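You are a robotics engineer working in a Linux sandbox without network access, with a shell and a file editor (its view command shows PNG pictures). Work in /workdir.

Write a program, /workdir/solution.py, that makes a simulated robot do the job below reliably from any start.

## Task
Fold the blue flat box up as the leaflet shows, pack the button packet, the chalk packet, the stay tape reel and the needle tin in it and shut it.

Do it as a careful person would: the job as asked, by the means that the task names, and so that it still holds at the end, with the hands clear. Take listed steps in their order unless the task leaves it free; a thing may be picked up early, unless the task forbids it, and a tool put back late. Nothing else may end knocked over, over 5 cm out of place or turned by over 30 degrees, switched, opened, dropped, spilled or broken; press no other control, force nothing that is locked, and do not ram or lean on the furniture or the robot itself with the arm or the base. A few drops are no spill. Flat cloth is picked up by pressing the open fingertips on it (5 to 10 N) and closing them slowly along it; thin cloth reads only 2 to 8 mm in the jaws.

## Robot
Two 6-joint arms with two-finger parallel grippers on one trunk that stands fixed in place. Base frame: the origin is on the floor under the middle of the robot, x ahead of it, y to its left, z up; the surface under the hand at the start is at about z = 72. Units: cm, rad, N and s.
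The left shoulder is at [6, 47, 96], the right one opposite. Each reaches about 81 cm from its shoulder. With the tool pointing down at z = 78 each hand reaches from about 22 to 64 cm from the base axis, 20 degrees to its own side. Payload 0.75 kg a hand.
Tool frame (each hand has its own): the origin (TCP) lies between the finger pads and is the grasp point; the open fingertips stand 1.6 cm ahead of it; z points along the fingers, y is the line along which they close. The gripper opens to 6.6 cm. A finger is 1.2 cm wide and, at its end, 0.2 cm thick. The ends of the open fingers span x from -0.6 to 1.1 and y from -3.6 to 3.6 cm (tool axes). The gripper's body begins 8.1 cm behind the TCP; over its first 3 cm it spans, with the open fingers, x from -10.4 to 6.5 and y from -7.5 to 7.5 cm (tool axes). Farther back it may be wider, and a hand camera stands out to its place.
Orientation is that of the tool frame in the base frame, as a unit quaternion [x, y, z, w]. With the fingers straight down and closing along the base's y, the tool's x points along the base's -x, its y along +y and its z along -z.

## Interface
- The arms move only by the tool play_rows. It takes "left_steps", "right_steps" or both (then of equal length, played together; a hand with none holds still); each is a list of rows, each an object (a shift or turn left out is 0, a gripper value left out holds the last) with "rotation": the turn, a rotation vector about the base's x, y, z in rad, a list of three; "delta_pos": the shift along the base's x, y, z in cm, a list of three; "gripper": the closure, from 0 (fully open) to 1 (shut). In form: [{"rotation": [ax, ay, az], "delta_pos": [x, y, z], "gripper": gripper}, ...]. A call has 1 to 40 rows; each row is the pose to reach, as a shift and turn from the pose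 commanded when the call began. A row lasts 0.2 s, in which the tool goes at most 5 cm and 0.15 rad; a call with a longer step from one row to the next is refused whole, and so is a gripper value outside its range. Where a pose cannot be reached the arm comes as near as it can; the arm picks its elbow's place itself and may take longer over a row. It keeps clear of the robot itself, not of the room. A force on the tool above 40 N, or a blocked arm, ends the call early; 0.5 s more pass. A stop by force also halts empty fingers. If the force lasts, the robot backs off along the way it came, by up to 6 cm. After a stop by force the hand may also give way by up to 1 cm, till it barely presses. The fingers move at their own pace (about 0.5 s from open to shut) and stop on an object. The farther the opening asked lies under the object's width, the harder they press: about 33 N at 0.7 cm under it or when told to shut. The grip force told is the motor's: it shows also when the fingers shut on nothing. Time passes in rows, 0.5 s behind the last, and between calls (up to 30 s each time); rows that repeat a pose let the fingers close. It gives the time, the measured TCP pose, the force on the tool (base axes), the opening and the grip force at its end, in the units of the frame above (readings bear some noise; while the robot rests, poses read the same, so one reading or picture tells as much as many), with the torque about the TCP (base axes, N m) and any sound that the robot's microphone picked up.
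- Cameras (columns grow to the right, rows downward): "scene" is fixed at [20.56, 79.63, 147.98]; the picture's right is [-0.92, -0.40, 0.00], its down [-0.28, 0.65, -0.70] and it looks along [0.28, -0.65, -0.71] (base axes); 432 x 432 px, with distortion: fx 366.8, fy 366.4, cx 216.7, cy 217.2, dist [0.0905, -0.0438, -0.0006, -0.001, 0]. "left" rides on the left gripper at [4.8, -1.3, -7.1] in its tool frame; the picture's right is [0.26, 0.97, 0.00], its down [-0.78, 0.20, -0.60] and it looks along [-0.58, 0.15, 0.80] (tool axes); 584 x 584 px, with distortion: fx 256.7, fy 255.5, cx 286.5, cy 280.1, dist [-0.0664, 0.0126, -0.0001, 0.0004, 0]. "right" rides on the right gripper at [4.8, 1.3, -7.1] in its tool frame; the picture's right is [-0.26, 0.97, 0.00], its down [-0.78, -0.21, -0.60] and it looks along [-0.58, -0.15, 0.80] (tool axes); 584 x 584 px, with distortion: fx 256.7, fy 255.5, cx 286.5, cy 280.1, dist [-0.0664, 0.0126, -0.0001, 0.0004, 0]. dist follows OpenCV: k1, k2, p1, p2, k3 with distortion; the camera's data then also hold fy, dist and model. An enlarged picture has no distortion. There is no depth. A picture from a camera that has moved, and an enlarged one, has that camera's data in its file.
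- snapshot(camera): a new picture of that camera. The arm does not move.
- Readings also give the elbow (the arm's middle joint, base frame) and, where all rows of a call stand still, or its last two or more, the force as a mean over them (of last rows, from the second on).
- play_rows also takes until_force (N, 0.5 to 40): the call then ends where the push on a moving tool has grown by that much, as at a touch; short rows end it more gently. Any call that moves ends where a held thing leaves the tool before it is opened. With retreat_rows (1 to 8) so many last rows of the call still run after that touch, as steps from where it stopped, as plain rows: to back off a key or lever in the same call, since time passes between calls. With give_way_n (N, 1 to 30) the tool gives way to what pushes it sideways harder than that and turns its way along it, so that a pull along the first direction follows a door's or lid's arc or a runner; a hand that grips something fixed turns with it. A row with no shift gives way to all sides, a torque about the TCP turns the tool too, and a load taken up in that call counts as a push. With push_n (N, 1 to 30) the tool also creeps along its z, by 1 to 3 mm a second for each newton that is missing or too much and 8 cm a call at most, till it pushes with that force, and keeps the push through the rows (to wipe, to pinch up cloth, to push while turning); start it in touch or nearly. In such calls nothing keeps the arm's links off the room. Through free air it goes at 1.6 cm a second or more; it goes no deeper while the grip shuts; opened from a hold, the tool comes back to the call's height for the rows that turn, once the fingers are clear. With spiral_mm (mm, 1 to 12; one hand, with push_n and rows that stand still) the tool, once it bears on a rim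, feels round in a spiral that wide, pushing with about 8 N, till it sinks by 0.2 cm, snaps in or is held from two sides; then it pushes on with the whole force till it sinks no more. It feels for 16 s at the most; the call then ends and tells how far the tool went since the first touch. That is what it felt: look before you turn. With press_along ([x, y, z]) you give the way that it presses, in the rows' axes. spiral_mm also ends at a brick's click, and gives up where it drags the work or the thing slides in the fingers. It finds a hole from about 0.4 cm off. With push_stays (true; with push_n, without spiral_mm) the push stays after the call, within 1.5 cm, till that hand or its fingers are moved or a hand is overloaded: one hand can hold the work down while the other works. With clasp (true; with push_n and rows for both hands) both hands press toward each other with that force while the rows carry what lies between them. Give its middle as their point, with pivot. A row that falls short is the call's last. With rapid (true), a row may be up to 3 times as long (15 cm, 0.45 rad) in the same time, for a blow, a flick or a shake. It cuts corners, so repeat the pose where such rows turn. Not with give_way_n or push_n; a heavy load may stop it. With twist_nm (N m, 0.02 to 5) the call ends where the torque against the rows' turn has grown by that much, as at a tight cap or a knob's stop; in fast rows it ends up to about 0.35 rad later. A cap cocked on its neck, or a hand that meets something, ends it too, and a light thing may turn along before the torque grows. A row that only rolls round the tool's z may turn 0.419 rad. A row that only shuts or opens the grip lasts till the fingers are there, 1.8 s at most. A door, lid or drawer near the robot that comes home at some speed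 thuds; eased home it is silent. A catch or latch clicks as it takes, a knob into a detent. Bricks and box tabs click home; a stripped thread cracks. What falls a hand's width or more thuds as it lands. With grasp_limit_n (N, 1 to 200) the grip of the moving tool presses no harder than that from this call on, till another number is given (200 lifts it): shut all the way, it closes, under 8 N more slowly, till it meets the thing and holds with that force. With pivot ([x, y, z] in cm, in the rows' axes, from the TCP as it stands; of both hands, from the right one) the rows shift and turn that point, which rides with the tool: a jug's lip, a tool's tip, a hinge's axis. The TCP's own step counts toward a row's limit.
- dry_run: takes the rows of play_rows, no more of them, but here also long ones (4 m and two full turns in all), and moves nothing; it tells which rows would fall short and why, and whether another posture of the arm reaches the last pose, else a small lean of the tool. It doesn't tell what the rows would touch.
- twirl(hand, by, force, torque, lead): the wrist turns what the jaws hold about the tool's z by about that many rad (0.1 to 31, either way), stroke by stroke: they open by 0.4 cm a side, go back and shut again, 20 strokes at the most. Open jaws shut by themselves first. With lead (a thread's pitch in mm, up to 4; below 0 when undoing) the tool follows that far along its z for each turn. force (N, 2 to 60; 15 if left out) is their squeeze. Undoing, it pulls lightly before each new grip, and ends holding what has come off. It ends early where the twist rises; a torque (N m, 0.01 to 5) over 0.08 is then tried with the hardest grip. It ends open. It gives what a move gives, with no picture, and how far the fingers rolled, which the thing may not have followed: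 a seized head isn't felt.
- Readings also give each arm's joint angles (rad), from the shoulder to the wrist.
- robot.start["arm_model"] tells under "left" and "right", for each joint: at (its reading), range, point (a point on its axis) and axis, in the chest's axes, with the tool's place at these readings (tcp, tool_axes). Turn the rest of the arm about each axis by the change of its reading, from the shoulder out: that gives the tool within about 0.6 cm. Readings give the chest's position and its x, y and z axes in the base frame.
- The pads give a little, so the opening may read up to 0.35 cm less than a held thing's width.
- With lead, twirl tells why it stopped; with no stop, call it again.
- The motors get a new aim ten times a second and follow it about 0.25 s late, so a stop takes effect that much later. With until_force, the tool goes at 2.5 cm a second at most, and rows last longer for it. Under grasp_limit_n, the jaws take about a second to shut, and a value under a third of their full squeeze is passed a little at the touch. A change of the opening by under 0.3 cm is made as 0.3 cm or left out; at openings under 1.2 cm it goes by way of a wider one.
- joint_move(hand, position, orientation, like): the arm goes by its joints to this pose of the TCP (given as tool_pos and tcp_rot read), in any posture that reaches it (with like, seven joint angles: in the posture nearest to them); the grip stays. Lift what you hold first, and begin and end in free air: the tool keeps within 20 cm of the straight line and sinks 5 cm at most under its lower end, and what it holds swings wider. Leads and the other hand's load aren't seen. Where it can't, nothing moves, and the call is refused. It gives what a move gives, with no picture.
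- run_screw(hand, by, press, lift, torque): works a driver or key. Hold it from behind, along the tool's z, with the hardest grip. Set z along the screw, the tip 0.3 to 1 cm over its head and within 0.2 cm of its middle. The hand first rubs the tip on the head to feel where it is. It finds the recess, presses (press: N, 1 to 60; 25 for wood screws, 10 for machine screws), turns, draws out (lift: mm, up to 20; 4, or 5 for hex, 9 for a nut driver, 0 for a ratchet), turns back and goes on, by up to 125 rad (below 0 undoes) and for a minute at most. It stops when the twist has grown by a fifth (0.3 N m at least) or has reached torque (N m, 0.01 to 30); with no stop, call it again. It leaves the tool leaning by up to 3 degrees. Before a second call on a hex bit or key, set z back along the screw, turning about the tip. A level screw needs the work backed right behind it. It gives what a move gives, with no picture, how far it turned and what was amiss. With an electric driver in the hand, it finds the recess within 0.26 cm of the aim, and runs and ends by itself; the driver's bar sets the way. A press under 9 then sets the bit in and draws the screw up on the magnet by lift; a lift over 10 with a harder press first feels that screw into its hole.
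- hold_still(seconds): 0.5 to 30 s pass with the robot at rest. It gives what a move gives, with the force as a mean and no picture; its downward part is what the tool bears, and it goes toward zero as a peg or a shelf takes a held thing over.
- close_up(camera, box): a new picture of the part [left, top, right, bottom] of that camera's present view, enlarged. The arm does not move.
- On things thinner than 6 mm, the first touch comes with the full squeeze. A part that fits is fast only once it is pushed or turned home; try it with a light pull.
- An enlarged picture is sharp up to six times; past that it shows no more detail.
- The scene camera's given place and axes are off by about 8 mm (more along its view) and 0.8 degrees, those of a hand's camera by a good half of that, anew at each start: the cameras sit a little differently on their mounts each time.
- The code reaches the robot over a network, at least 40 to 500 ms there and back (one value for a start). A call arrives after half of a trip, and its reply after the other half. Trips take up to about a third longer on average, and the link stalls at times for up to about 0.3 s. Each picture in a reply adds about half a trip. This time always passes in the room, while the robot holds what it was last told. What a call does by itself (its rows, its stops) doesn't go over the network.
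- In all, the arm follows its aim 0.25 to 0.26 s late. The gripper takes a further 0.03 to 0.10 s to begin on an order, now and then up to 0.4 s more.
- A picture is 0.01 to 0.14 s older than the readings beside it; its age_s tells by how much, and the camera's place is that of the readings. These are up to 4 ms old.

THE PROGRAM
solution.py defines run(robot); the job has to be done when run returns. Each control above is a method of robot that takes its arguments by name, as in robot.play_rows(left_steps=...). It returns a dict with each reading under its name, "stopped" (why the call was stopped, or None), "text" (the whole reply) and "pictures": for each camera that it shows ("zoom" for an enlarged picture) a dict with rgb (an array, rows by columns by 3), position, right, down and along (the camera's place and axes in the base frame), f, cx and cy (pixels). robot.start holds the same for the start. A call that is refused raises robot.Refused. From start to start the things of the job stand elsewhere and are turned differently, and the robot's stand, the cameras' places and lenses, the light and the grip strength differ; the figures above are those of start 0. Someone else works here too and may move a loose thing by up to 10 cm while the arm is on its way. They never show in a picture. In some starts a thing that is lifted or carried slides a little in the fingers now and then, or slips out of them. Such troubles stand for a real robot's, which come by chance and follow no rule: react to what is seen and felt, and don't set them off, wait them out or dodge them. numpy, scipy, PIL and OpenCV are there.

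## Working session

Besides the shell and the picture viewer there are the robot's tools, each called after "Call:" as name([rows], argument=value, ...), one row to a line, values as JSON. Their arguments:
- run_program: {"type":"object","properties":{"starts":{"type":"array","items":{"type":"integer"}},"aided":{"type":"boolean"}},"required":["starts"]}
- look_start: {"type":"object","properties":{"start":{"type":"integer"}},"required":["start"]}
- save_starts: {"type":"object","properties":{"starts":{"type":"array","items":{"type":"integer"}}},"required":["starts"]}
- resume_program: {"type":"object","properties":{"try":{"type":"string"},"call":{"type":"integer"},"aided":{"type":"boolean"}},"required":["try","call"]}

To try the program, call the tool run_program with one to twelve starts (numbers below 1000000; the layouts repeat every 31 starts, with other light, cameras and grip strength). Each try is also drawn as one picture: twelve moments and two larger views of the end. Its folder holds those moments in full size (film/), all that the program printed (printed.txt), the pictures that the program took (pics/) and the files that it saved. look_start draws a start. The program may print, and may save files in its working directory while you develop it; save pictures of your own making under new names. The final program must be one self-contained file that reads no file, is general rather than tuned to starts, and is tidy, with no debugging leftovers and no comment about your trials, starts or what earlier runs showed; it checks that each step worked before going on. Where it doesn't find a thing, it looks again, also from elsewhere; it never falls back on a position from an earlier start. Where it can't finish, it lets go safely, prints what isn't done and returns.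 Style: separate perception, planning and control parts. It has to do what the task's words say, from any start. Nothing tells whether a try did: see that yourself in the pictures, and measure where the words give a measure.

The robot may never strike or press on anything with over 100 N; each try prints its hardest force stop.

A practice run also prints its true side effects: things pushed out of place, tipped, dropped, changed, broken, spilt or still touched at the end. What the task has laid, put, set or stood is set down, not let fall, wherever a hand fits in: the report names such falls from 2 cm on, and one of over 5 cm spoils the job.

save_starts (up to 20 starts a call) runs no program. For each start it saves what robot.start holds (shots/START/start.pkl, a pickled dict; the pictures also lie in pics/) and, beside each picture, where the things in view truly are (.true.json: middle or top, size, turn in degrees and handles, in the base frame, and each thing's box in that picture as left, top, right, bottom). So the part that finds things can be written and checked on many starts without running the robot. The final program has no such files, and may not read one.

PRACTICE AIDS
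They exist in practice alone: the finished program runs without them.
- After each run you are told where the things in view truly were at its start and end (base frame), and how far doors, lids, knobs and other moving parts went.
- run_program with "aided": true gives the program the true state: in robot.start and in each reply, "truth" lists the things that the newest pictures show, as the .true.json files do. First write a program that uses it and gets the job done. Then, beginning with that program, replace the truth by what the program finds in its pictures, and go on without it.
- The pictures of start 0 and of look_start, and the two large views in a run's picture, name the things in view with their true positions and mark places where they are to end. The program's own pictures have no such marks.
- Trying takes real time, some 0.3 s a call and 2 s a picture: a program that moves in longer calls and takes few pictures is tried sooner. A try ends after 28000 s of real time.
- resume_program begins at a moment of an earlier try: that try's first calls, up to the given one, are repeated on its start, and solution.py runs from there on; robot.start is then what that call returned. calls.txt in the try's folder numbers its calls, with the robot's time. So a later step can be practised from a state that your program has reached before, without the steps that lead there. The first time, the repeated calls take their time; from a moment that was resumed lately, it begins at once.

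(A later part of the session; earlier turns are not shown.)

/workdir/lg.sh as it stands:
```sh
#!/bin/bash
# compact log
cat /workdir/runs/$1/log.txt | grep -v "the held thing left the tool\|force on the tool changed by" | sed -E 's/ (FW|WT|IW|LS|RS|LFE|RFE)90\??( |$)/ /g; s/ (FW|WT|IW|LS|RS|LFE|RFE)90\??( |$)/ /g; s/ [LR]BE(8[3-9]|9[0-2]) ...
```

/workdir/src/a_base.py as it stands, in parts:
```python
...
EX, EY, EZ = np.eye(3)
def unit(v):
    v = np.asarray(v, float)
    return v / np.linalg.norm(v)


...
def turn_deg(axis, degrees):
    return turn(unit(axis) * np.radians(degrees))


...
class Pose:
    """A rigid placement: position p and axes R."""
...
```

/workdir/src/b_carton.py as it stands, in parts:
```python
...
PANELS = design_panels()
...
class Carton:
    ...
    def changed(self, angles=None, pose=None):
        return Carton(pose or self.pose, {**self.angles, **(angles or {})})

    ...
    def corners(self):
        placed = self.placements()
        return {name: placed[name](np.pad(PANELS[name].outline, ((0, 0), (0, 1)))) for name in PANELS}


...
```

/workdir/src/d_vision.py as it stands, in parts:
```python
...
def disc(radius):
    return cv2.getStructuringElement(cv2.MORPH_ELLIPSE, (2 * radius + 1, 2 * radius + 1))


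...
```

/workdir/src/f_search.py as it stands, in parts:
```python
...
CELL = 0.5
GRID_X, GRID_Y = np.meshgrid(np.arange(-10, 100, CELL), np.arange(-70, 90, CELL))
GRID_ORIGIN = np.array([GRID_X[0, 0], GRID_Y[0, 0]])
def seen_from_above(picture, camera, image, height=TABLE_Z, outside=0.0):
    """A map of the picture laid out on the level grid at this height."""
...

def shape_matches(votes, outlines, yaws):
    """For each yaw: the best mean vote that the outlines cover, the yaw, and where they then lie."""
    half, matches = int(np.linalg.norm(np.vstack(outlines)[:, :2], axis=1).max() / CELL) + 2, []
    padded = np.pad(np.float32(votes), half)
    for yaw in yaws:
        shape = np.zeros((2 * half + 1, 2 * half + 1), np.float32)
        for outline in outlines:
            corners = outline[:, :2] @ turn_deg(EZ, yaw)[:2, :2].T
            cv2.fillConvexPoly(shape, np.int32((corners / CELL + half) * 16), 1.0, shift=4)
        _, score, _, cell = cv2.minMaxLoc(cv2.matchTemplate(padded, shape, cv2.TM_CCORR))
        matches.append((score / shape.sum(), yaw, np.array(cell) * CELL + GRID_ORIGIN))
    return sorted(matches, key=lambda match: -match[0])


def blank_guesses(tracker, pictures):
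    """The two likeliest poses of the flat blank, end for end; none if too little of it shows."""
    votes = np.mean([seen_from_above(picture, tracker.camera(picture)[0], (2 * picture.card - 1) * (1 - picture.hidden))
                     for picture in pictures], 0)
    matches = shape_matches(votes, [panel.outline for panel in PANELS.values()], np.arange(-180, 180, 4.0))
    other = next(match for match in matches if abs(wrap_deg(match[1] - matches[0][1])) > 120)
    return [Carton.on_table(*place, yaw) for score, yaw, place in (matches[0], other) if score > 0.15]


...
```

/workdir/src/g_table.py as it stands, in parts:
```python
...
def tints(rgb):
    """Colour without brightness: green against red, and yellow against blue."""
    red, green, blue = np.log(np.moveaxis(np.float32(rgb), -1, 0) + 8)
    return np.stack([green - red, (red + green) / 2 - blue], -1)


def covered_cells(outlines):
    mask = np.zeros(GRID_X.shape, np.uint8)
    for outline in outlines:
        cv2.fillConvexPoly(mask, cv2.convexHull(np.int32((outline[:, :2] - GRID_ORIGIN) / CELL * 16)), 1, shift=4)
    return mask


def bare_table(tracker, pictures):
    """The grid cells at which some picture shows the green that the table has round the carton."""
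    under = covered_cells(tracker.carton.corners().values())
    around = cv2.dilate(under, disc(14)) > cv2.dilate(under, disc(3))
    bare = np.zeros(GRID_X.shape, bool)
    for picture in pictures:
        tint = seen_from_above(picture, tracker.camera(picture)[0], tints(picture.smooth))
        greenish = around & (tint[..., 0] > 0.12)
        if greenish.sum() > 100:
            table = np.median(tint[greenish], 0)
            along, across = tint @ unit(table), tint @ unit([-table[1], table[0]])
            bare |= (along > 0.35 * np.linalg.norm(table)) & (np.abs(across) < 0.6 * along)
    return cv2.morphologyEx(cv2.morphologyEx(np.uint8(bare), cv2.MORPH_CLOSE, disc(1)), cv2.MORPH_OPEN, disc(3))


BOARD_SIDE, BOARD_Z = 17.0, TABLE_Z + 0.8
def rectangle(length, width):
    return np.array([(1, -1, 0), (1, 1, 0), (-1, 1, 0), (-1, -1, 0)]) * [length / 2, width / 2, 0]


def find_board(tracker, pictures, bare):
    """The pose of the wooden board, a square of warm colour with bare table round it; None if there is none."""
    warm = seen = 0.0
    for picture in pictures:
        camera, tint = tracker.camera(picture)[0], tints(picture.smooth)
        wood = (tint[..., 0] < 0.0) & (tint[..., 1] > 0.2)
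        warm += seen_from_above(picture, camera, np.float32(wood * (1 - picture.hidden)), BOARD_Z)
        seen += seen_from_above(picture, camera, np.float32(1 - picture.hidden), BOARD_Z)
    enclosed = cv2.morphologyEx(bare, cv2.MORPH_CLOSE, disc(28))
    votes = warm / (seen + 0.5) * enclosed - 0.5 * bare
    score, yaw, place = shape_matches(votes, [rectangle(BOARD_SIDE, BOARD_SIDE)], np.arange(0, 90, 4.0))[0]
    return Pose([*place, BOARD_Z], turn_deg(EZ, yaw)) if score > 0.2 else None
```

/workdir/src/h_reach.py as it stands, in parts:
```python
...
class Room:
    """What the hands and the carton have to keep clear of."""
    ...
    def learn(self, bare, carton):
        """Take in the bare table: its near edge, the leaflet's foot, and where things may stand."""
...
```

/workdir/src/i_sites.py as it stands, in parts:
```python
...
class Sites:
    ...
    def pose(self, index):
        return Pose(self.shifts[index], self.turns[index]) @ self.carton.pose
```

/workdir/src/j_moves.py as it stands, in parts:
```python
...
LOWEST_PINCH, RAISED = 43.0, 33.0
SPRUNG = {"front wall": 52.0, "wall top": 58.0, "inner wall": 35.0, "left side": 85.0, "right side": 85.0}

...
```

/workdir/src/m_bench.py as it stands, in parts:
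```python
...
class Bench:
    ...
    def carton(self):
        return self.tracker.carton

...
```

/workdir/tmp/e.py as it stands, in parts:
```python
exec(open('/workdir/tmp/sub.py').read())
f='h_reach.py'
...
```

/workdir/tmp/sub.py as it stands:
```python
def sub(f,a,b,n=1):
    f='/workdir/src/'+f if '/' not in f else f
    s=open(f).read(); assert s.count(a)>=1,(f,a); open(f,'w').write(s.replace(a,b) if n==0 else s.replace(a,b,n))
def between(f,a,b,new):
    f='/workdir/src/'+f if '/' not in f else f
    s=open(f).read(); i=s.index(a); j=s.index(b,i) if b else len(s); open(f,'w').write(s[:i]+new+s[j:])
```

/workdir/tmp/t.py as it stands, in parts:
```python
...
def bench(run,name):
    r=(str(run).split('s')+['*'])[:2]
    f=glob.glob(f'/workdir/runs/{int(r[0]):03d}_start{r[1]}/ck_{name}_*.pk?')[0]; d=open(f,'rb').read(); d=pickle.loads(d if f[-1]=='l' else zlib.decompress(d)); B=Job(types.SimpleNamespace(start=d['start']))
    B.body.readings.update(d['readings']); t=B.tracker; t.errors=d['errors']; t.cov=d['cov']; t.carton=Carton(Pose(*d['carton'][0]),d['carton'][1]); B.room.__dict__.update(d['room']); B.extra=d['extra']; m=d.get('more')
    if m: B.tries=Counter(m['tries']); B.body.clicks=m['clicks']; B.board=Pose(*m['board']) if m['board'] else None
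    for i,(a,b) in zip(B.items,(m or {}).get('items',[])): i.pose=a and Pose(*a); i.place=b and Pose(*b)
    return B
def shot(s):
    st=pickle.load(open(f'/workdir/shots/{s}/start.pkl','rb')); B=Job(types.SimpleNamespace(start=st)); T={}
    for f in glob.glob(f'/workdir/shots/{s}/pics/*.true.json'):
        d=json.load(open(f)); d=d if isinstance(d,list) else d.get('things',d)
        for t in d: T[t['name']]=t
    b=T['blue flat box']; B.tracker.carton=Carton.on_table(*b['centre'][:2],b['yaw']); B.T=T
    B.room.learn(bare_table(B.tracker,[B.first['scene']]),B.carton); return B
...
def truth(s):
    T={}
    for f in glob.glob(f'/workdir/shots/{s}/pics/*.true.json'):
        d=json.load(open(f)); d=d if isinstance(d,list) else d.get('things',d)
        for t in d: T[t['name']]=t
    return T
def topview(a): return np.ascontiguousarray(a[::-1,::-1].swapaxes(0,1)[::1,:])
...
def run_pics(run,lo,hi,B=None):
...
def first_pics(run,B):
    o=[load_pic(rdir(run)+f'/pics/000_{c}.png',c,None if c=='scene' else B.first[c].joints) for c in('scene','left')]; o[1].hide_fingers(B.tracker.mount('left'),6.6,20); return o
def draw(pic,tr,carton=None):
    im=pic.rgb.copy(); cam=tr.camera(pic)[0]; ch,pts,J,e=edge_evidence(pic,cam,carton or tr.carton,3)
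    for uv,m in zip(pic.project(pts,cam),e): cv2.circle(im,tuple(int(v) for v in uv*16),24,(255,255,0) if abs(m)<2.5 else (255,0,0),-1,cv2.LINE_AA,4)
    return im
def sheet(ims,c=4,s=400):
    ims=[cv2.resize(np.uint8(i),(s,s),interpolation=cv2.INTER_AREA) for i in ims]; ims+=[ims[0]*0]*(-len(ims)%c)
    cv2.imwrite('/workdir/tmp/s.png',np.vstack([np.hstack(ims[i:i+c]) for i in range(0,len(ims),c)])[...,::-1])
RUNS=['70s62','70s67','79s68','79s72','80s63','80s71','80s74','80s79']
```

View /workdir/tmp/s.png

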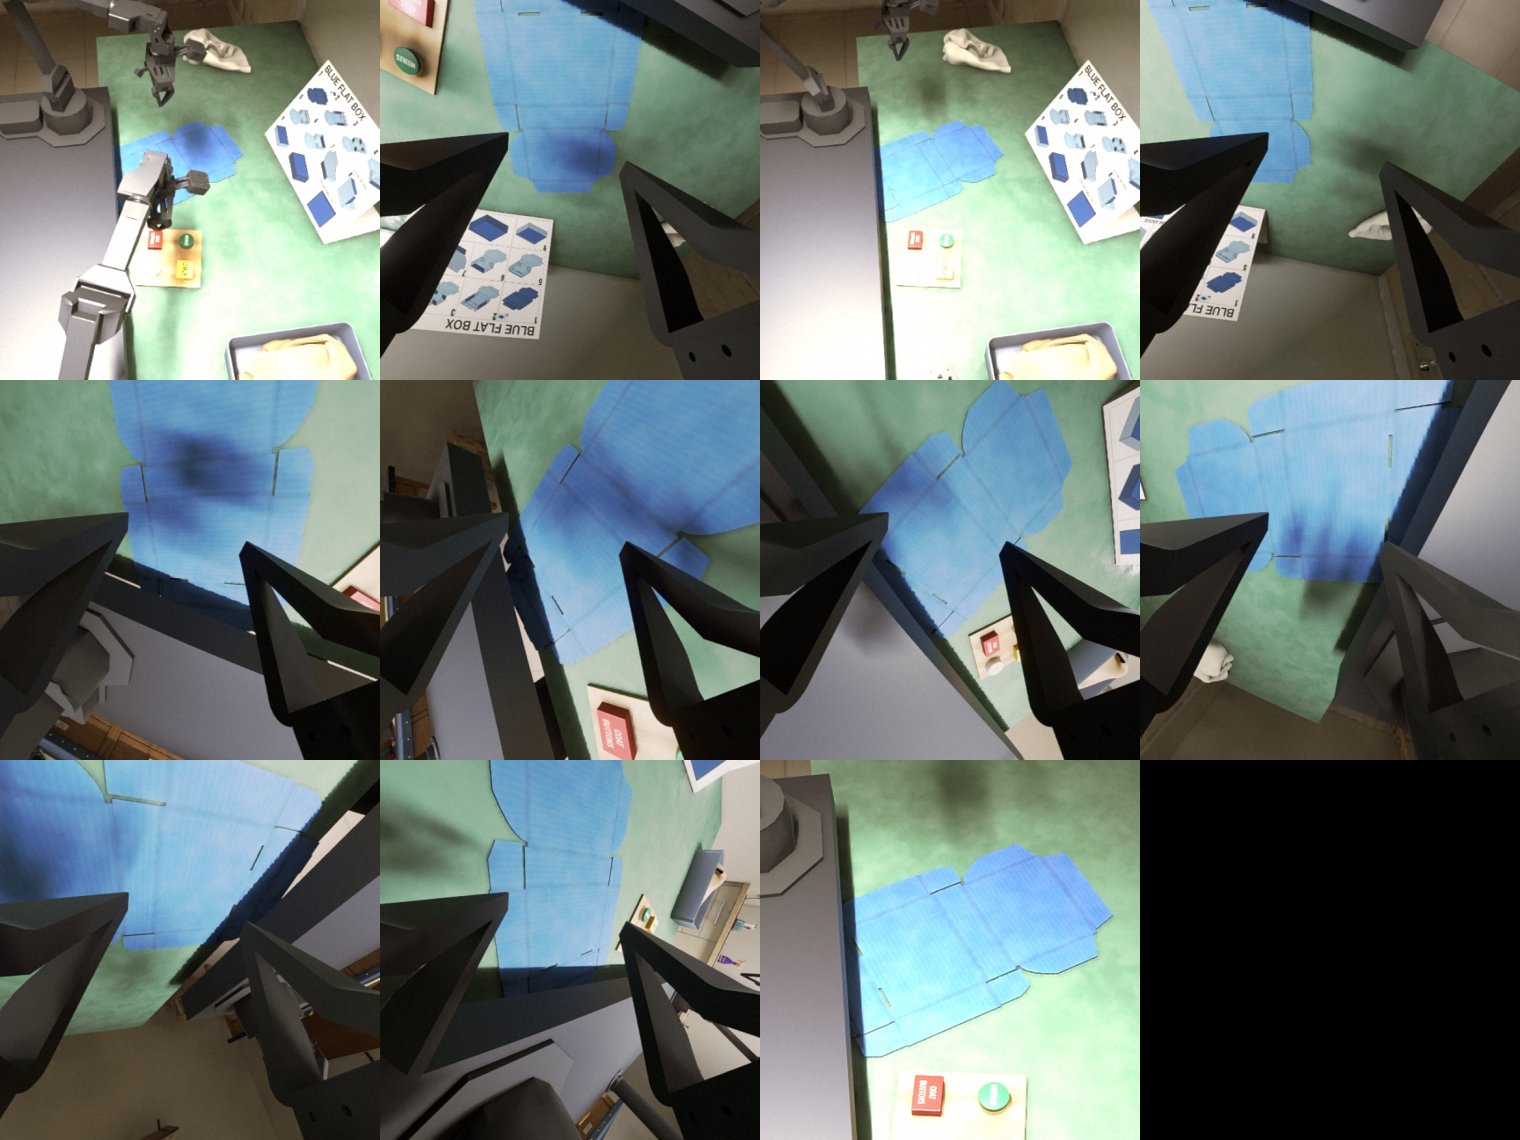

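```bash
cd /workdir; mkdir -p bak/c11 && cp -r src dev bak/c11/; cat > tmp/b.py <<'E'
exec(open('/workdir/tmp/t.py').read())
def bare_table(tracker, pictures):
    """The grid cells at which some picture shows the green that the table has round the carton."""
    under = covered_cells(tracker.carton.corners().values())
    around = cv2.dilate(under, disc(14)) > cv2.dilate(under, disc(3))
    bare = np.zeros(GRID_X.shape, bool)
    for picture in pictures:
        tint = seen_from_above(picture, tracker.camera(picture)[0], tints(picture.smooth) * (1 - picture.hidden[..., None]))
        greenish = around & (tint[..., 0] > 0.12)
        if greenish.sum() > 100:
            table = np.median(tint[greenish], 0)
            along, across = tint @ unit(table), tint @ unit([-table[1], table[0]])
            bare |= (along > 0.35 * np.linalg.norm(table)) & (np.abs(across) < 0.6 * along)
    return cv2.morphologyEx(cv2.morphologyEx(np.uint8(bare), cv2.MORPH_CLOSE, disc(1)), cv2.MORPH_OPEN, disc(3))
def board_votes(tracker,pictures,bare):
    warm = red= seen = 0.0
    for picture in pictures:
        camera, tint = tracker.camera(picture)[0], tints(picture.smooth)
        telling = (1 - picture.hidden) * (picture.smooth.min(-1) < 235)
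        wood = (tint[..., 0] < 0.0) & (tint[..., 1] > 0.07)
        warm += seen_from_above(picture, camera, np.float32(wood * telling), BOARD_Z)
        red += seen_from_above(picture, camera, np.float32((tint[...,0]<-0.42) * telling), BOARD_Z+1.7)
        seen += seen_from_above(picture, camera, np.float32(telling), BOARD_Z)
    return warm/(seen+.5),red/(seen+.5),seen
ims=[]
def one(run,B,P):
    t=B.tracker; bare=bare_table(t,P); warm,red,seen=board_votes(t,P,bare)
    under=cv2.dilate(covered_cells(t.carton.corners().values()),disc(2)); hole=1.0-(bare|under)
    res=[]
    V=np.float32(hole*(0.4+0.6*warm)+2*red)
    out=[]
    for yaw in np.arange(0,90,4.):
        k=[]
        for side in (17,23):
            sh=np.zeros((71,71),np.float32); cv2.fillConvexPoly(sh,np.int32((rectangle(side,side)[:,:2]@turn_deg(EZ,yaw)[:2,:2].T/CELL+35)*16),1.0,shift=4); k.append(sh)
        ring=k[1]-k[0]
        out.append(cv2.filter2D(V,-1,k[0]/k[0].sum())*cv2.filter2D(np.float32(1-hole),-1,ring/ring.sum()))
    out=np.array(out); M=out.max(0); _,s,_,c=cv2.minMaxLoc(M); yaw=4*out[:,c[1],c[0]].argmax(); p=np.array(c)*CELL+GRID_ORIGIN
    M2=M.copy(); cv2.circle(M2,c,24,0,-1); _,s2,_,c2=cv2.minMaxLoc(M2)
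    T=truth(int(str(run).split('s')[-1])%31); bd=T.get('trimmings board')
    R=Room(); R.learn(bare,t.carton)
    print(run,p,yaw,'score %.2f second %.2f'%(s,s2),np.array(c2)*CELL+GRID_ORIGIN,'true',bd and (np.round(bd['centre'][:2],1),round(bd['yaw']%90)),'edge',R.edge,'far',R.far)
    ims.append(topview(np.dstack([255*np.clip(V,0,1),110*bare+60*R.free,255*np.clip(red,0,1)])[20:260,10:200]))
if sys.argv[1:]:
    for s in range(20):
        B=shot(s); one(s,B,[B.first['scene'],B.first['left']])
    sheet(ims,5,300)
else:
  for run in RUNS:
    B=bench(run,'m00'); one(run,B,first_pics(run,B)+run_pics(run,1,21,B))
  sheet(ims,4,350)
E
python3 tmp/b.py 1; python3 tmp/b.py
```

```text
0 [ 55. -24.] 36 score 0.54 second 0.32 [ 44. -29.] true (array([ 53.9, -23.6]), 54) edge 28.5 far 75.0
1 [ 40.  -18.5] 24 score 0.57 second 0.29 [ 84. -70.] true None edge 18.0 far 65.0
2 [ 37.  -14.5] 16 score 0.82 second 0.31 [46.5 -7. ] true (array([ 37.1, -12.1]), 14) edge 17.0 far 68.5
3 [41. -9.] 56 score 0.76 second 0.37 [ 99.5 -36.5] true (array([40. , -8.7]), 53) edge 19.5 far 64.0
4 [ 31.5 -12. ] 12 score 0.69 second 0.40 [ 29. -70.] true (array([ 32.2, -10.4]), 15) edge 18.0 far 67.5
5 [ 39.5 -24. ] 60 score 0.83 second 0.26 [ 40. -12.] true (array([ 40.1, -23.7]), 61) edge 24.5 far 62.5
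6 [44.5 -0.5] 24 score 0.79 second 0.36 [73.5 73.5] true (array([44.6, -0.4]), 26) edge 26.5 far 75.0
7 [ 36. -18.] 16 score 0.73 second 0.36 [ 99.5 -50. ] true (array([ 35.6, -16.4]), 16) edge 20.0 far 65.0
8 [39.5  1.5] 8 score 0.84 second 0.41 [ 98.5 -42. ] true (array([39.8,  0.6]), 8) edge 17.5 far 64.5
9 [47.5 -7. ] 4 score 0.47 second 0.20 [99.5 -9. ] true (array([45.4, -5.5]), 4) edge 24.0 far 61.0
10 [38.  -0.5] 12 score 0.70 second 0.31 [ 30.5 -37. ] true (array([36.9,  2.3]), 14) edge 19.5 far 55.5
11 [ 41.5 -12. ] 32 score 0.56 second 0.25 [35.5 -1.5] true None edge 17.5 far 74.5
12 [31.   3.5] 80 score 0.47 second 0.35 [ 50. -29.] true (array([30.3,  3.6]), 79) edge 18.5 far 68.5
13 [ 37.  -12.5] 64 score 0.57 second 0.26 [ 48.5 -16. ] true (array([ 36.6, -11.8]), 64) edge 18.0 far 66.0
14 [34.5 -6.5] 8 score 0.67 second 0.28 [46. -3.] true (array([35.2, -4.3]), 3) edge 17.5 far 55.5
15 [ 37.  -21.5] 80 score 0.74 second 0.29 [37.5 -9.5] true (array([ 37.4, -20.1]), 82) edge 18.5 far 72.0
16 [ 37.  -22.5] 84 score 0.72 second 0.25 [60.5 62. ] true (array([ 36.1, -21.6]), 87) edge 17.0 far 69.5
17 [ 45.5 -10.5] 16 score 0.58 second 0.38 [ 99.5 -30.5] true (array([ 45.1, -11.4]), 87) edge 17.0 far 65.0
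18 [54.  -7.5] 32 score 0.50 second 0.33 [ 63. -35.] true (array([ 53.4, -10.5]), 59) edge 26.5 far 67.0
19 [ 38. -15.] 12 score 0.59 second 0.26 [ 49.5 -11.5] true None edge 19.5 far 63.0
70s62 [ 53.5 -24. ] 52 score 0.91 second 0.48 [40.5 89.5] true (array([ 53.9, -23.6]), 54) edge 28.5 far 75.0
70s67 [ 39.  -24.5] 60 score 0.79 second 0.34 [ 45. -14.] true (array([ 40.1, -23.7]), 61) edge 23.0 far 75.0
79s68 [44.5 -0.5] 24 score 0.82 second 0.50 [75.5 77. ] true (array([44.6, -0.4]), 26) edge 28.5 far 75.0
79s72 [37.  2.] 12 score 0.91 second 0.31 [48.5 -1.5] true (array([36.9,  2.3]), 14) edge 18.5 far 70.5
80s63 [ 40.5 -18. ] 24 score 0.83 second 0.48 [33.  89.5] true None edge 18.5 far 70.5
80s71 [45. -6.] 4 score 0.84 second 0.42 [71.  76.5] true (array([45.4, -5.5]), 4) edge 23.5 far 75.0
80s74 [30.   3.5] 80 score 0.51 second 0.36 [49.  89.5] true (array([30.3,  3.6]), 79) edge 19.0 far 67.0
80s79 [ 45. -11.] 84 score 0.84 second 0.31 [57.  81.5] true (array([ 45.1, -11.4]), 87) edge 18.5 far 67.0
```

View /workdir/tmp/s.png

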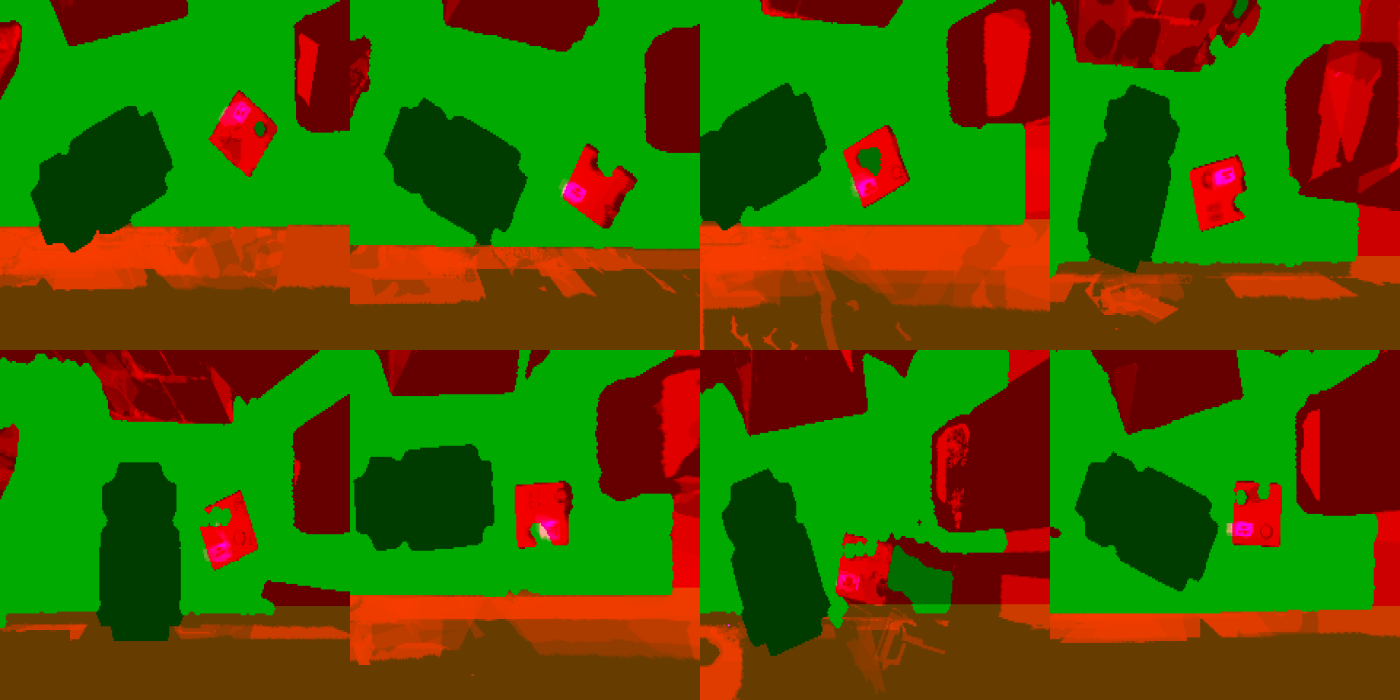

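```bash
cd /workdir; cat > tmp/e1.py <<'E'
exec(open('/workdir/tmp/sub.py').read())
between('src/f_search.py','def shape_matches(','def blank_guesses(','''def mean_under(votes, outlines, yaw):
    """For each cell, the mean vote that the outlines cover when they lie there, turned by the yaw."""
    half = int(np.linalg.norm(np.vstack(outlines)[:, :2], axis=1).max() / CELL) + 2
    shape = np.zeros((2 * half + 1, 2 * half + 1), np.float32)
    for outline in outlines:
        corners = outline[:, :2] @ turn_deg(EZ, yaw)[:2, :2].T
        cv2.fillConvexPoly(shape, np.int32((corners / CELL + half) * 16), 1.0, shift=4)
    return cv2.matchTemplate(np.pad(np.float32(votes), half), shape, cv2.TM_CCORR) / shape.sum()


def best_matches(scores, yaws):
    """For each yaw, the best first: the top of the map of scores for it, the yaw, and the place of that top."""
    tops = [(*cv2.minMaxLoc(scores(yaw))[1::2], yaw) for yaw in yaws]
    return [(score, yaw, np.array(cell) * CELL + GRID_ORIGIN) for score, cell, yaw in sorted(tops, reverse=True)]


''')
sub('src/f_search.py','''    matches = shape_matches(votes, [panel.outline for panel in PANELS.values()], np.arange(-180, 180, 4.0))
''','''    outlines = [panel.outline for panel in PANELS.values()]
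    matches = best_matches(lambda yaw: mean_under(votes, outlines, yaw), np.arange(-180, 180, 4.0))
''')
sub('src/g_table.py','''        tint = seen_from_above(picture, tracker.camera(picture)[0], tints(picture.smooth))
''','''        tint = seen_from_above(picture, tracker.camera(picture)[0], tints(picture.smooth) * (1 - picture.hidden[..., None]))
''')
s=open('src/g_table.py').read()
s=s[:s.index('def find_board(')]+'''def find_board(tracker, pictures, bare):
    """The pose of the board, a square gap in the bare table with wood and red in it; None if there is none."""
    counts = 0.0
    for picture in pictures:
        green, yellow = cv2.split(tints(picture.smooth))
        telling = np.float32((1 - picture.hidden) * (picture.smooth.min(-1) < 235))
        kinds = np.dstack([telling, telling * ((green < 0.0) & (yellow > 0.07)), telling * (green < -0.42)])
        counts += seen_from_above(picture, tracker.camera(picture)[0], kinds, BOARD_Z + 0.5)
    wood, red = np.moveaxis(counts[..., 1:] / (counts[..., :1] + 0.5), -1, 0)
    table = bare | cv2.dilate(covered_cells(tracker.carton.corners().values()), disc(2))
    votes = ((1.0 - table) * (0.4 + 0.6 * wood) + 2 * red) * (np.hypot(GRID_X, GRID_Y) < 78)
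    inner, outer = [rectangle(BOARD_SIDE, BOARD_SIDE)], [rectangle(BOARD_SIDE, BOARD_SIDE) * 2 ** 0.5]

    def scores(yaw):
        return mean_under(votes, inner, yaw) * (2 * mean_under(table, outer, yaw) - mean_under(table, inner, yaw))

    score, yaw, place = best_matches(scores, np.arange(0, 90, 4.0))[0]
    return Pose([*place, BOARD_Z], turn_deg(EZ, yaw)) if score > 0.3 else None
'''
open('src/g_table.py','w').write(s)
E
cat tmp/sub.py; python3 tmp/e1.py; cat > tmp/b.py <<'E'
exec(open('/workdir/tmp/t.py').read())
def one(run,B,P):
    t=B.tracker; bare=bare_table(t,P); b=find_board(t,P,bare); bd=truth(int(str(run).split('s')[-1])%31).get('trimmings board')
    print(run,b and (b.p[:2],round(b.yaw)),'true',bd and (np.round(bd['centre'][:2],1),round(bd['yaw']%90)),[ (g.pose.p[:2],round(g.pose.yaw)) for g in blank_guesses(t,P)[:1]],t.carton.pose.p[:2])
for s in (0,9,12,18):
    B=shot(s); one(s,B,[B.first['scene'],B.first['left']])
for run in RUNS:
    B=bench(run,'m00'); one(run,B,first_pics(run,B)+run_pics(run,1,21,B))
E
python3 tmp/b.py; ./lg.sh 080_start71 200 | grep -v spot | sed -n 1,60p
```

```text
def sub(f,a,b,n=1):
    f='/workdir/src/'+f if '/' not in f else f
    s=open(f).read(); assert s.count(a)>=1,(f,a); open(f,'w').write(s.replace(a,b) if n==0 else s.replace(a,b,n))
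def between(f,a,b,new):
    f='/workdir/src/'+f if '/' not in f else f
    s=open(f).read(); i=s.index(a); j=s.index(b,i) if b else len(s); open(f,'w').write(s[:i]+new+s[j:])
0 (array([ 55., -24.]), 36) true (array([ 53.9, -23.6]), 54) [(array([45. , 19.5]), 24)] [44.5 19.8]
9 (array([47.5, -7. ]), 4) true (array([45.4, -5.5]), 4) [(array([51. , 27.5]), 4)] [50.  28.4]
12 (array([31.5,  4. ]), 84) true (array([30.3,  3.6]), 79) [(array([28., 34.]), -72)] [27.1 32.9]
18 (array([54. , -7.5]), 28) true (array([ 53.4, -10.5]), 59) [(array([51.5, 24. ]), 16)] [51.3 21.5]
70s62 (array([ 53.5, -24. ]), 52) true (array([ 53.9, -23.6]), 54) [(array([44. , 19.5]), 24)] [44.22 19.42]
70s67 (array([ 39., -25.]), 60) true (array([ 40.1, -23.7]), 61) [(array([41.5, 18. ]), -24)] [41.52 18.26]
79s68 (array([44.5, -0.5]), 24) true (array([44.6, -0.4]), 26) [(array([50. , 35.5]), 24)] [49.75 35.44]
79s72 (array([37.,  2.]), 12) true (array([36.9,  2.3]), 14) [(array([36. , 34.5]), -108)] [35.94 34.2 ]
80s63 (array([ 40.5, -18. ]), 24) true None [(array([29. , 11.5]), -88)] [29.15 11.67]
80s71 (array([45., -6.]), 4) true (array([45.4, -5.5]), 4) [(array([49.5, 28. ]), 4)] [49.61 28.25]
80s74 (array([30. ,  3.5]), 80) true (array([30.3,  3.6]), 79) [(array([27., 33.]), -72)] [26.98 32.71]
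80s79 (array([ 45. , -11.5]), 84) true (array([ 45.1, -11.4]), 87) [(array([41.5, 21.5]), -24)] [41.23 20.92]
(49.6,28.3,4)[0.4,0.1,-0] 
m00 #21 pry LS e(1,0.37) v2:0.98 (49.6,28.2,4)[0.4,0.2,1] LS16
m01 #44 pry LS e(1,0.33) v2:0.98 (49.5,28.2,4)[0.4,0.2,-0] LS34
m02 #71 pinch >(42,36,-116) e(0,0.38) v2:0.96 (42.3,35.6,-115)[0.4,0.1,-0] LS42
m03 #90 pinch LS e(3,0.94) v2:0.95 (42.0,35.4,-115)[0.4,0.1,-0] LS84
m04 #109 pry RS e(1,0.99) v2:0.97 (41.9,36.7,-116)[0.4,0.1,0] LS85 RS26
m05 #135 pry RS e(1,0.99) v2:0.98 (41.8,36.2,-115)[0.4,0.1,0] LS86 RS41
m06 #161 pinch RS e(0,0.82) v2:0.95 (41.4,36.6,-116)[0.4,0.1,1] LS84 RS84
m07 #181 pinch LFE e(1,0.99) v2:0.90 (42.5,36.7,-110)[0.4,0.1,1] LS81 LFE83 RS86
m08 #205 pinch LBE e(0,0.54) v2:0.89 (41.5,37.5,-113)[0.5,0.1,0] LS79 LFE86 RS84
m09 #226 pinch RFE e(0,0.65) v2:0.90 (42.5,36.4,-119)[0.4,0.2,-0] LS80? LFE83 RS81 RFE82
m10 #250 pinch >(38,39,-31) e(1,0.9) v2:0.94 (37.9,38.4,-31)[0.5,0.1,0] LS79 LFE84 RS81 RFE84
m11 #268 pinch RBE e(1,0.53) v2:0.91 (37.9,37.1,-27)[0.4,0.1,1] LS79 LFE85 RS79 RFE84 
m12 #290 pinch >(44,44,-3) e(2,0.71) v2:0.95 (43.5,44.1,-2)[0.4,0.1,-0] LS80 LFE84 RS79 RFE84? 
m13 #308 pinch >(46,44,-2) e(1,1.0) v2:0.81 (45.8,44.0,-2)[0.4,0.1,-0] LS80 LFE84 RS79 RFE84 
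m14 #326 pinch FW e(1,0.58) v2:0.92 (45.1,43.5,-1)[0.4,0.1,-0] FW51 LS81 LFE86 RS79 RFE85 RBE87/84
m15 #351 pinch WT e(0,0.83) v2:0.85 (44.2,45.8,-1)[0.4,0.2,0] FW54/36 WT8/58 LS83 LFE87 RS80 RFE86 RBE86/84
m16 #372 pinch WT e(0,0.84) MISHAP:take/pinch v2:0.84 (44.2,47.8,-2)[0.4,0.2,-0] FW41 WT59 LS83 LFE87 RS80 RFE86 RBE86/84
   ! 411 play_rows stopped in row 4 (left hand): the force on the tool passed its limit at 41 N (the readings are from after the stop); the commanded pose is now the measured one []
m17 #388 roll IW e(0,0.57) MISHAP:play/roll v2:0.87 (44.1,49.4,-4)[0.3,0.1,-0] FW47 WT68/59 IW11/24 LS86 LFE88 RS86 RFE88 
m18 #420 roll IW e(0,0.52) v2:0.69 (44.6,55.5,-5)[0.2,0.1,0] FW19/22 WT58 IW18 LS84 LFE83/87 LBE81/85 RS83 RFE83/87 RBE82
m19 #459 roll IW e(0,0.34) MISHAP:clamp/roll v2:0.88 (44.8,61.3,-5)[0.4,0.1,0] FW17 WT57 IW16 LS87 LFE87 RS84 RFE86 
m20 #496 pinch >(46,52,155) e(0,0.88) v2:0.86 (45.6,51.5,155)[0.4,0.0,1] FW16 WT62/58 IW14/17 LS85 LFE87 RS86 RFE87 
m21 #513 roll IW e(1,0.82) MISHAP:clamp/roll v2:0.91 (42.9,46.0,155)[0.4,0.1,-0] FW18 WT47/58 IW28/17 LS86 LFE89 RS85 RFE88 
m22 #550 roll IW e(1,0.82) MISHAP:clamp/roll v2:0.88 (39.8,40.4,156)[0.5,0.1,0] FW17 WT46/58 IW31/17 LS85 LFE89 RS85 RFE87 
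m23 #587 roll IW e(1,0.83) MISHAP:clamp/roll v2:0.86 (36.9,34.8,157)[0.5,0.1,0] FW18 WT43/58 IW33/17 LS85 LFE89 RS85 RFE87 
m24 #624 roll IW  v2:0.86 (36.9,34.8,157)[0.5,0.1,0] FW18 WT43/58 IW33/17 LS85 LFE89 RS85 RFE87 
#624 LET GO the inner wall would not go where it should
m25 #635 roll IW  v2:0.85 (37.0,34.7,157)[0.4,0.2,0] FW16 WT50/58 IW26/17 LS85 LFE87 LBE88/84 RS84 RFE87 
#635 LET GO the inner wall would not go where it should
m26 #647 roll IW  v2:0.85 (37.0,34.8,157)[0.4,0.1,0] FW16 WT55/58 IW21/17 LS85 LFE87 LBE87/84 RS84? RFE87 
#647 LET GO the inner wall would not go where it should
m27 #658 roll IW  v2:0.85 (37.0,34.7,157)[0.4,0.2,0] FW16 WT59 IW17 LS85 LFE88 RS84 RFE87 
TROUBLE the inner wall would not go where it should
end #658 clock 1367.6 real 2124
```

```bash
cd /workdir; cat > tmp/w.py <<'E'
exec(open('/workdir/tmp/t.py').read())
run,ck,lo,hi=sys.argv[1],sys.argv[2],int(sys.argv[3]),int(sys.argv[4])
B=bench(run,ck); P=run_pics(run,lo,hi,B); print([(p.camera,p.n) for p in P])
B2=bench(run,'m%02d'%(int(ck[1:])+1)); c=B2.carton
ims=[draw(p,B2.tracker) for p in P]+[draw(p,B2.tracker,c.changed({'front wall':36,'wall top':58})) for p in P]
sheet(ims,len(P),500)
E
python3 tmp/w.py 80s71 m15 351 372; cat dev/dev.py | head -80
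```

```text
[('left', 353), ('left', 369), ('left', 371)]


import sys, pickle, time, base64, zlib, traceback
np.set_printoptions(precision=2, suppress=True, linewidth=170)
LOG=open('log.txt','w'); TRUTH={}; FRESH=[]; NV=[0]
def log(*a):
    print(*a,file=LOG); LOG.flush()
def short(n): return n.replace('blue flat box','').strip() or 'box'
ABBR={n:''.join(w[0] for w in n.split()).upper() for n in FOLDS}; ABBR['lid']='LID'; ABBR['lid flap']='FLAP'
_call=Body.call; CALLS=[]
def _logged(self,control,**a):
    try: r=_call(self,control,**a)
    except Trouble as t: log('   REFUSED',str(t)[:100],{k:np.round(v,2) for k,v in a.items() if k in('position','like')},self.readings['left_joint angles']); raise
    CALLS.append((control,a,{k:v for k,v in r.items() if k not in('pictures','truth')}))
    if r.get('truth'):
        FRESH[:]=[short(t['name']) for t in r['truth']]
        for t in r['truth']: TRUTH[short(t['name'])]=t
    extra=[l[:130] for l in r['text'].split('\n') if not l.startswith(('left_','right_','chest','clock','left joints','right joints','stops so far')) and 'as much as was asked' not in l]
    if control in('play_rows','joint_move','hold_still') and (extra or r['stopped']): log('   !',self.robot._n-1+OFFSET[0],control,r['stopped'] or '',[e for e in extra if not r['stopped'] or r['stopped'][:20] not in e])
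    return r
Body.call=_logged
def fmt(angles): return ' '.join(f'{ABBR[n]}={v:.0f}' for n,v in angles.items() if abs(v)>1.5)
def truth_line():
    if 'box' not in TRUTH: return ''
    b=TRUTH['box']; return f"T({b['centre'][0]},{b['centre'][1]},{b['yaw']:.0f}{' tilt %d'%b['tilt'] if b['tilt'] else ''}) "+fmt({n:TRUTH[n]['now'] for n in FOLDS if n in FRESH and 'now' in TRUTH[n]})
def est(B,tag=''):
    c=B.carton; log(f"#{B.body.robot._n-1} {tag} E({c.pose.p[0]:.1f},{c.pose.p[1]:.1f},{c.pose.yaw:.1f}) {fmt(c.angles)} | {truth_line()}")
def state(B,arm,tag,frame,aim=None):
    p=frame.inverse()@arm.pose; s=''
    if aim is not None: s=f'err {frame.R.T@(arm.pose.p-aim.p)} {np.degrees(frame.R.T@rotvec_of(arm.pose.R@aim.R.T)).round(1)}'
    log(f"#{B.body.robot._n-1} {tag} tip {p([TIP_X,0,TIP_Z])} {s} F {(frame.R.T@arm.force).round(0)} w {arm.opening} g {B.body.readings[arm.hand+'_grip_force']:.0f} | {truth_line()}")
def draw(pic,cam,carton):
    im=pic.rgb.copy(); ch,pts,J,e=edge_evidence(pic,cam,carton,3)
    for uv,m in zip(pic.project(pts,cam),e): cv2.circle(im,tuple(int(v) for v in uv*16),16,(255,255,0) if abs(m)<2.5 else (255,0,0),-1,cv2.LINE_AA,4)
    return im
def save(im,tag):
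    NV[0]+=1; cv2.imwrite(f'v_{NV[0]:03d}_{tag}.jpg',im[...,::-1])
DRAW=False; VERB=0; LAST=[]
_conv=is_convincing
def is_convincing(tracker,pictures,folds):
    r=_conv(tracker,pictures,folds); LAST[:]=[len(pictures),rim_share(tracker,pictures)]
    if not r: log('   unsure',len(pictures),f'{LAST[1]:.2f}',{ABBR[n]:(round(tracker.carton.angles[n]),*map(int,tracker.agreement(pictures,fold=n))) for n in folds})
    if DRAW or not r:
        for p in pictures[-2 if len(pictures)==2 else -1:]: save(draw(p,tracker.camera(p)[0],tracker.carton),'fit')
    return r
_perform=Folder.perform; _glance=Bench.glance; _play=Arm.play; _easiest=easiest; EASE=[None]; NM=[0]; STOP=[None]
def easiest(*a):
    r=_easiest(*a); EASE[0]=(r[0],round(r[2],2)); return r
def diffs(B):
    c=B.carton; b=TRUTH.get('box'); o=[]
    for n in FOLDS:
        t=TRUTH[n].get('now') if n in TRUTH and n in FRESH else None
        if abs(c.angles[n])>2.5 or abs(t or 0)>2.5: o.append(f"{ABBR[n]}{c.angles[n]:.0f}"+(f"/{t:.0f}" if t is not None and abs(t-c.angles[n])>2.5 else '' if t is not None else '?'))
    return f"({c.pose.p[0]:.1f},{c.pose.p[1]:.1f},{c.pose.yaw:.0f})"+(f"[{b['centre'][0]-c.pose.p[0]:.1f},{b['centre'][1]-c.pose.p[1]:.1f},{wrap_deg(b['yaw']-c.pose.yaw):.0f}] " if b else ' ')+' '.join(o)
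class Halt(Exception): pass
def perform(B,move):
    if STOP[0] and STOP[0](B,move): raise Halt
    checkpoint(B,f'm{B.count:02d}',quiet=True); n=B.body.robot._n-1+OFFSET[0]; B.count+=1; NOTE[:]=[]
    try: _perform(B,move)
    finally: log(f"m{B.count-1:02d} #{n} {move.skill} {ABBR.get(move.name,'')}{'>(%.0f,%.0f,%.0f)'%(*move.goal.p[:2],move.goal.yaw) if move.goal else ''} {' '.join(NOTE)} v{LAST[0]}:{LAST[1]:.2f} {diffs(B)}")
LAST[:]=[0,0]; NOTE=[]
def glance(B,arm,*a):
    NOTE.append(f'e{EASE[0]}'.replace(' ','')); p=B.carton.pose; r=_glance(B,arm,*a); g=pose_gap(p,B.carton.pose)
    if not r or g>.15: NOTE.append(f'glance {g:.2f}' if r else 'MOVED')
    return r
def play(arm,poses,*a,**k):
    r=_play(arm,poses,*a,**k)
    if VERB: R=arm.tracker.carton.pose.R; P=arm.tracker.carton.pose.inverse()@arm.pose; log(f"  #{arm.body.robot._n-1+OFFSET[0]} {arm.hand[0]} {sys._getframe(1).f_code.co_name[:5]}/{sys._getframe(2).f_code.co_name[:5]} tip {P([TIP_X,0,TIP_Z])} el {np.degrees(np.arcsin(-arm.pose.R[2,2])):.0f} B {arm.tracker.carton.pose.R.T[:2]@(np.array(TRUTH['box']['centre'])-arm.tracker.carton.pose.p) if 'box' in TRUTH else ''}{TRUTH['box']['tilt'] if 'box' in TRUTH else ''} F {(R.T@arm.force).round()} M {(R.T@arm.torque).round(1)} w {arm.opening} | "+(truth_line() if VERB is True else ' '.join(f"{ABBR[n]}={TRUTH[n]['now']:.0f}" for n in FOLDS if ABBR[n] in VERB and n in FRESH)))
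    return r
Folder.perform=perform; Bench.glance=glance; Arm.play=play; Bench.count=0
def _mis(self,*a): NOTE.append('MISHAP:'+sys._getframe(1).f_code.co_name+'/'+sys._getframe(2).f_code.co_name)
Mishap.__init__=_mis
def peek(B,point,size=28,tag='peek'):
    w=B.first['scene']; cam=B.tracker.camera(w)[0]; uv=w.project(np.array(point,float),cam); h=size/2*w.focal[0]/np.linalg.norm(point-cam.p)
    c=np.clip(uv-h,0,w.size-1-2*h); r=B.body.call('close_up',camera='scene',box=[int(v) for v in(*c,*(c+2*h))]); save(r['pictures']['zoom']['rgb'],tag)
def handpic(B,arm,tag='hand'): save(B.body.call('snapshot',camera=arm.hand)['pictures'][arm.hand]['rgb'],tag)
def checkpoint(B,name,extra=None,quiet=False):
    B.body.call('hold_still',seconds=0.5); n=B.body.robot._n-1
    t=B.tracker; pose=lambda p:(p.p,p.R)
    d=dict(errors=t.errors,cov=t.cov,carton=(pose(t.carton.pose),t.carton.angles),truth=TRUTH,fresh=FRESH,room=B.room.__dict__,extra=extra,more=dict(count=B.count,tries=dict(B.tries),clicks=B.body.clicks,board=pose(B.board) if B.board else None,items=[(i.pose and pose(i.pose),i.place and pose(i.place)) for i in getattr(B,'items',[])]),readings={k:v for k,v in B.body.readings.items() if k.startswith(('left_','right_'))},start=B.start)
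```

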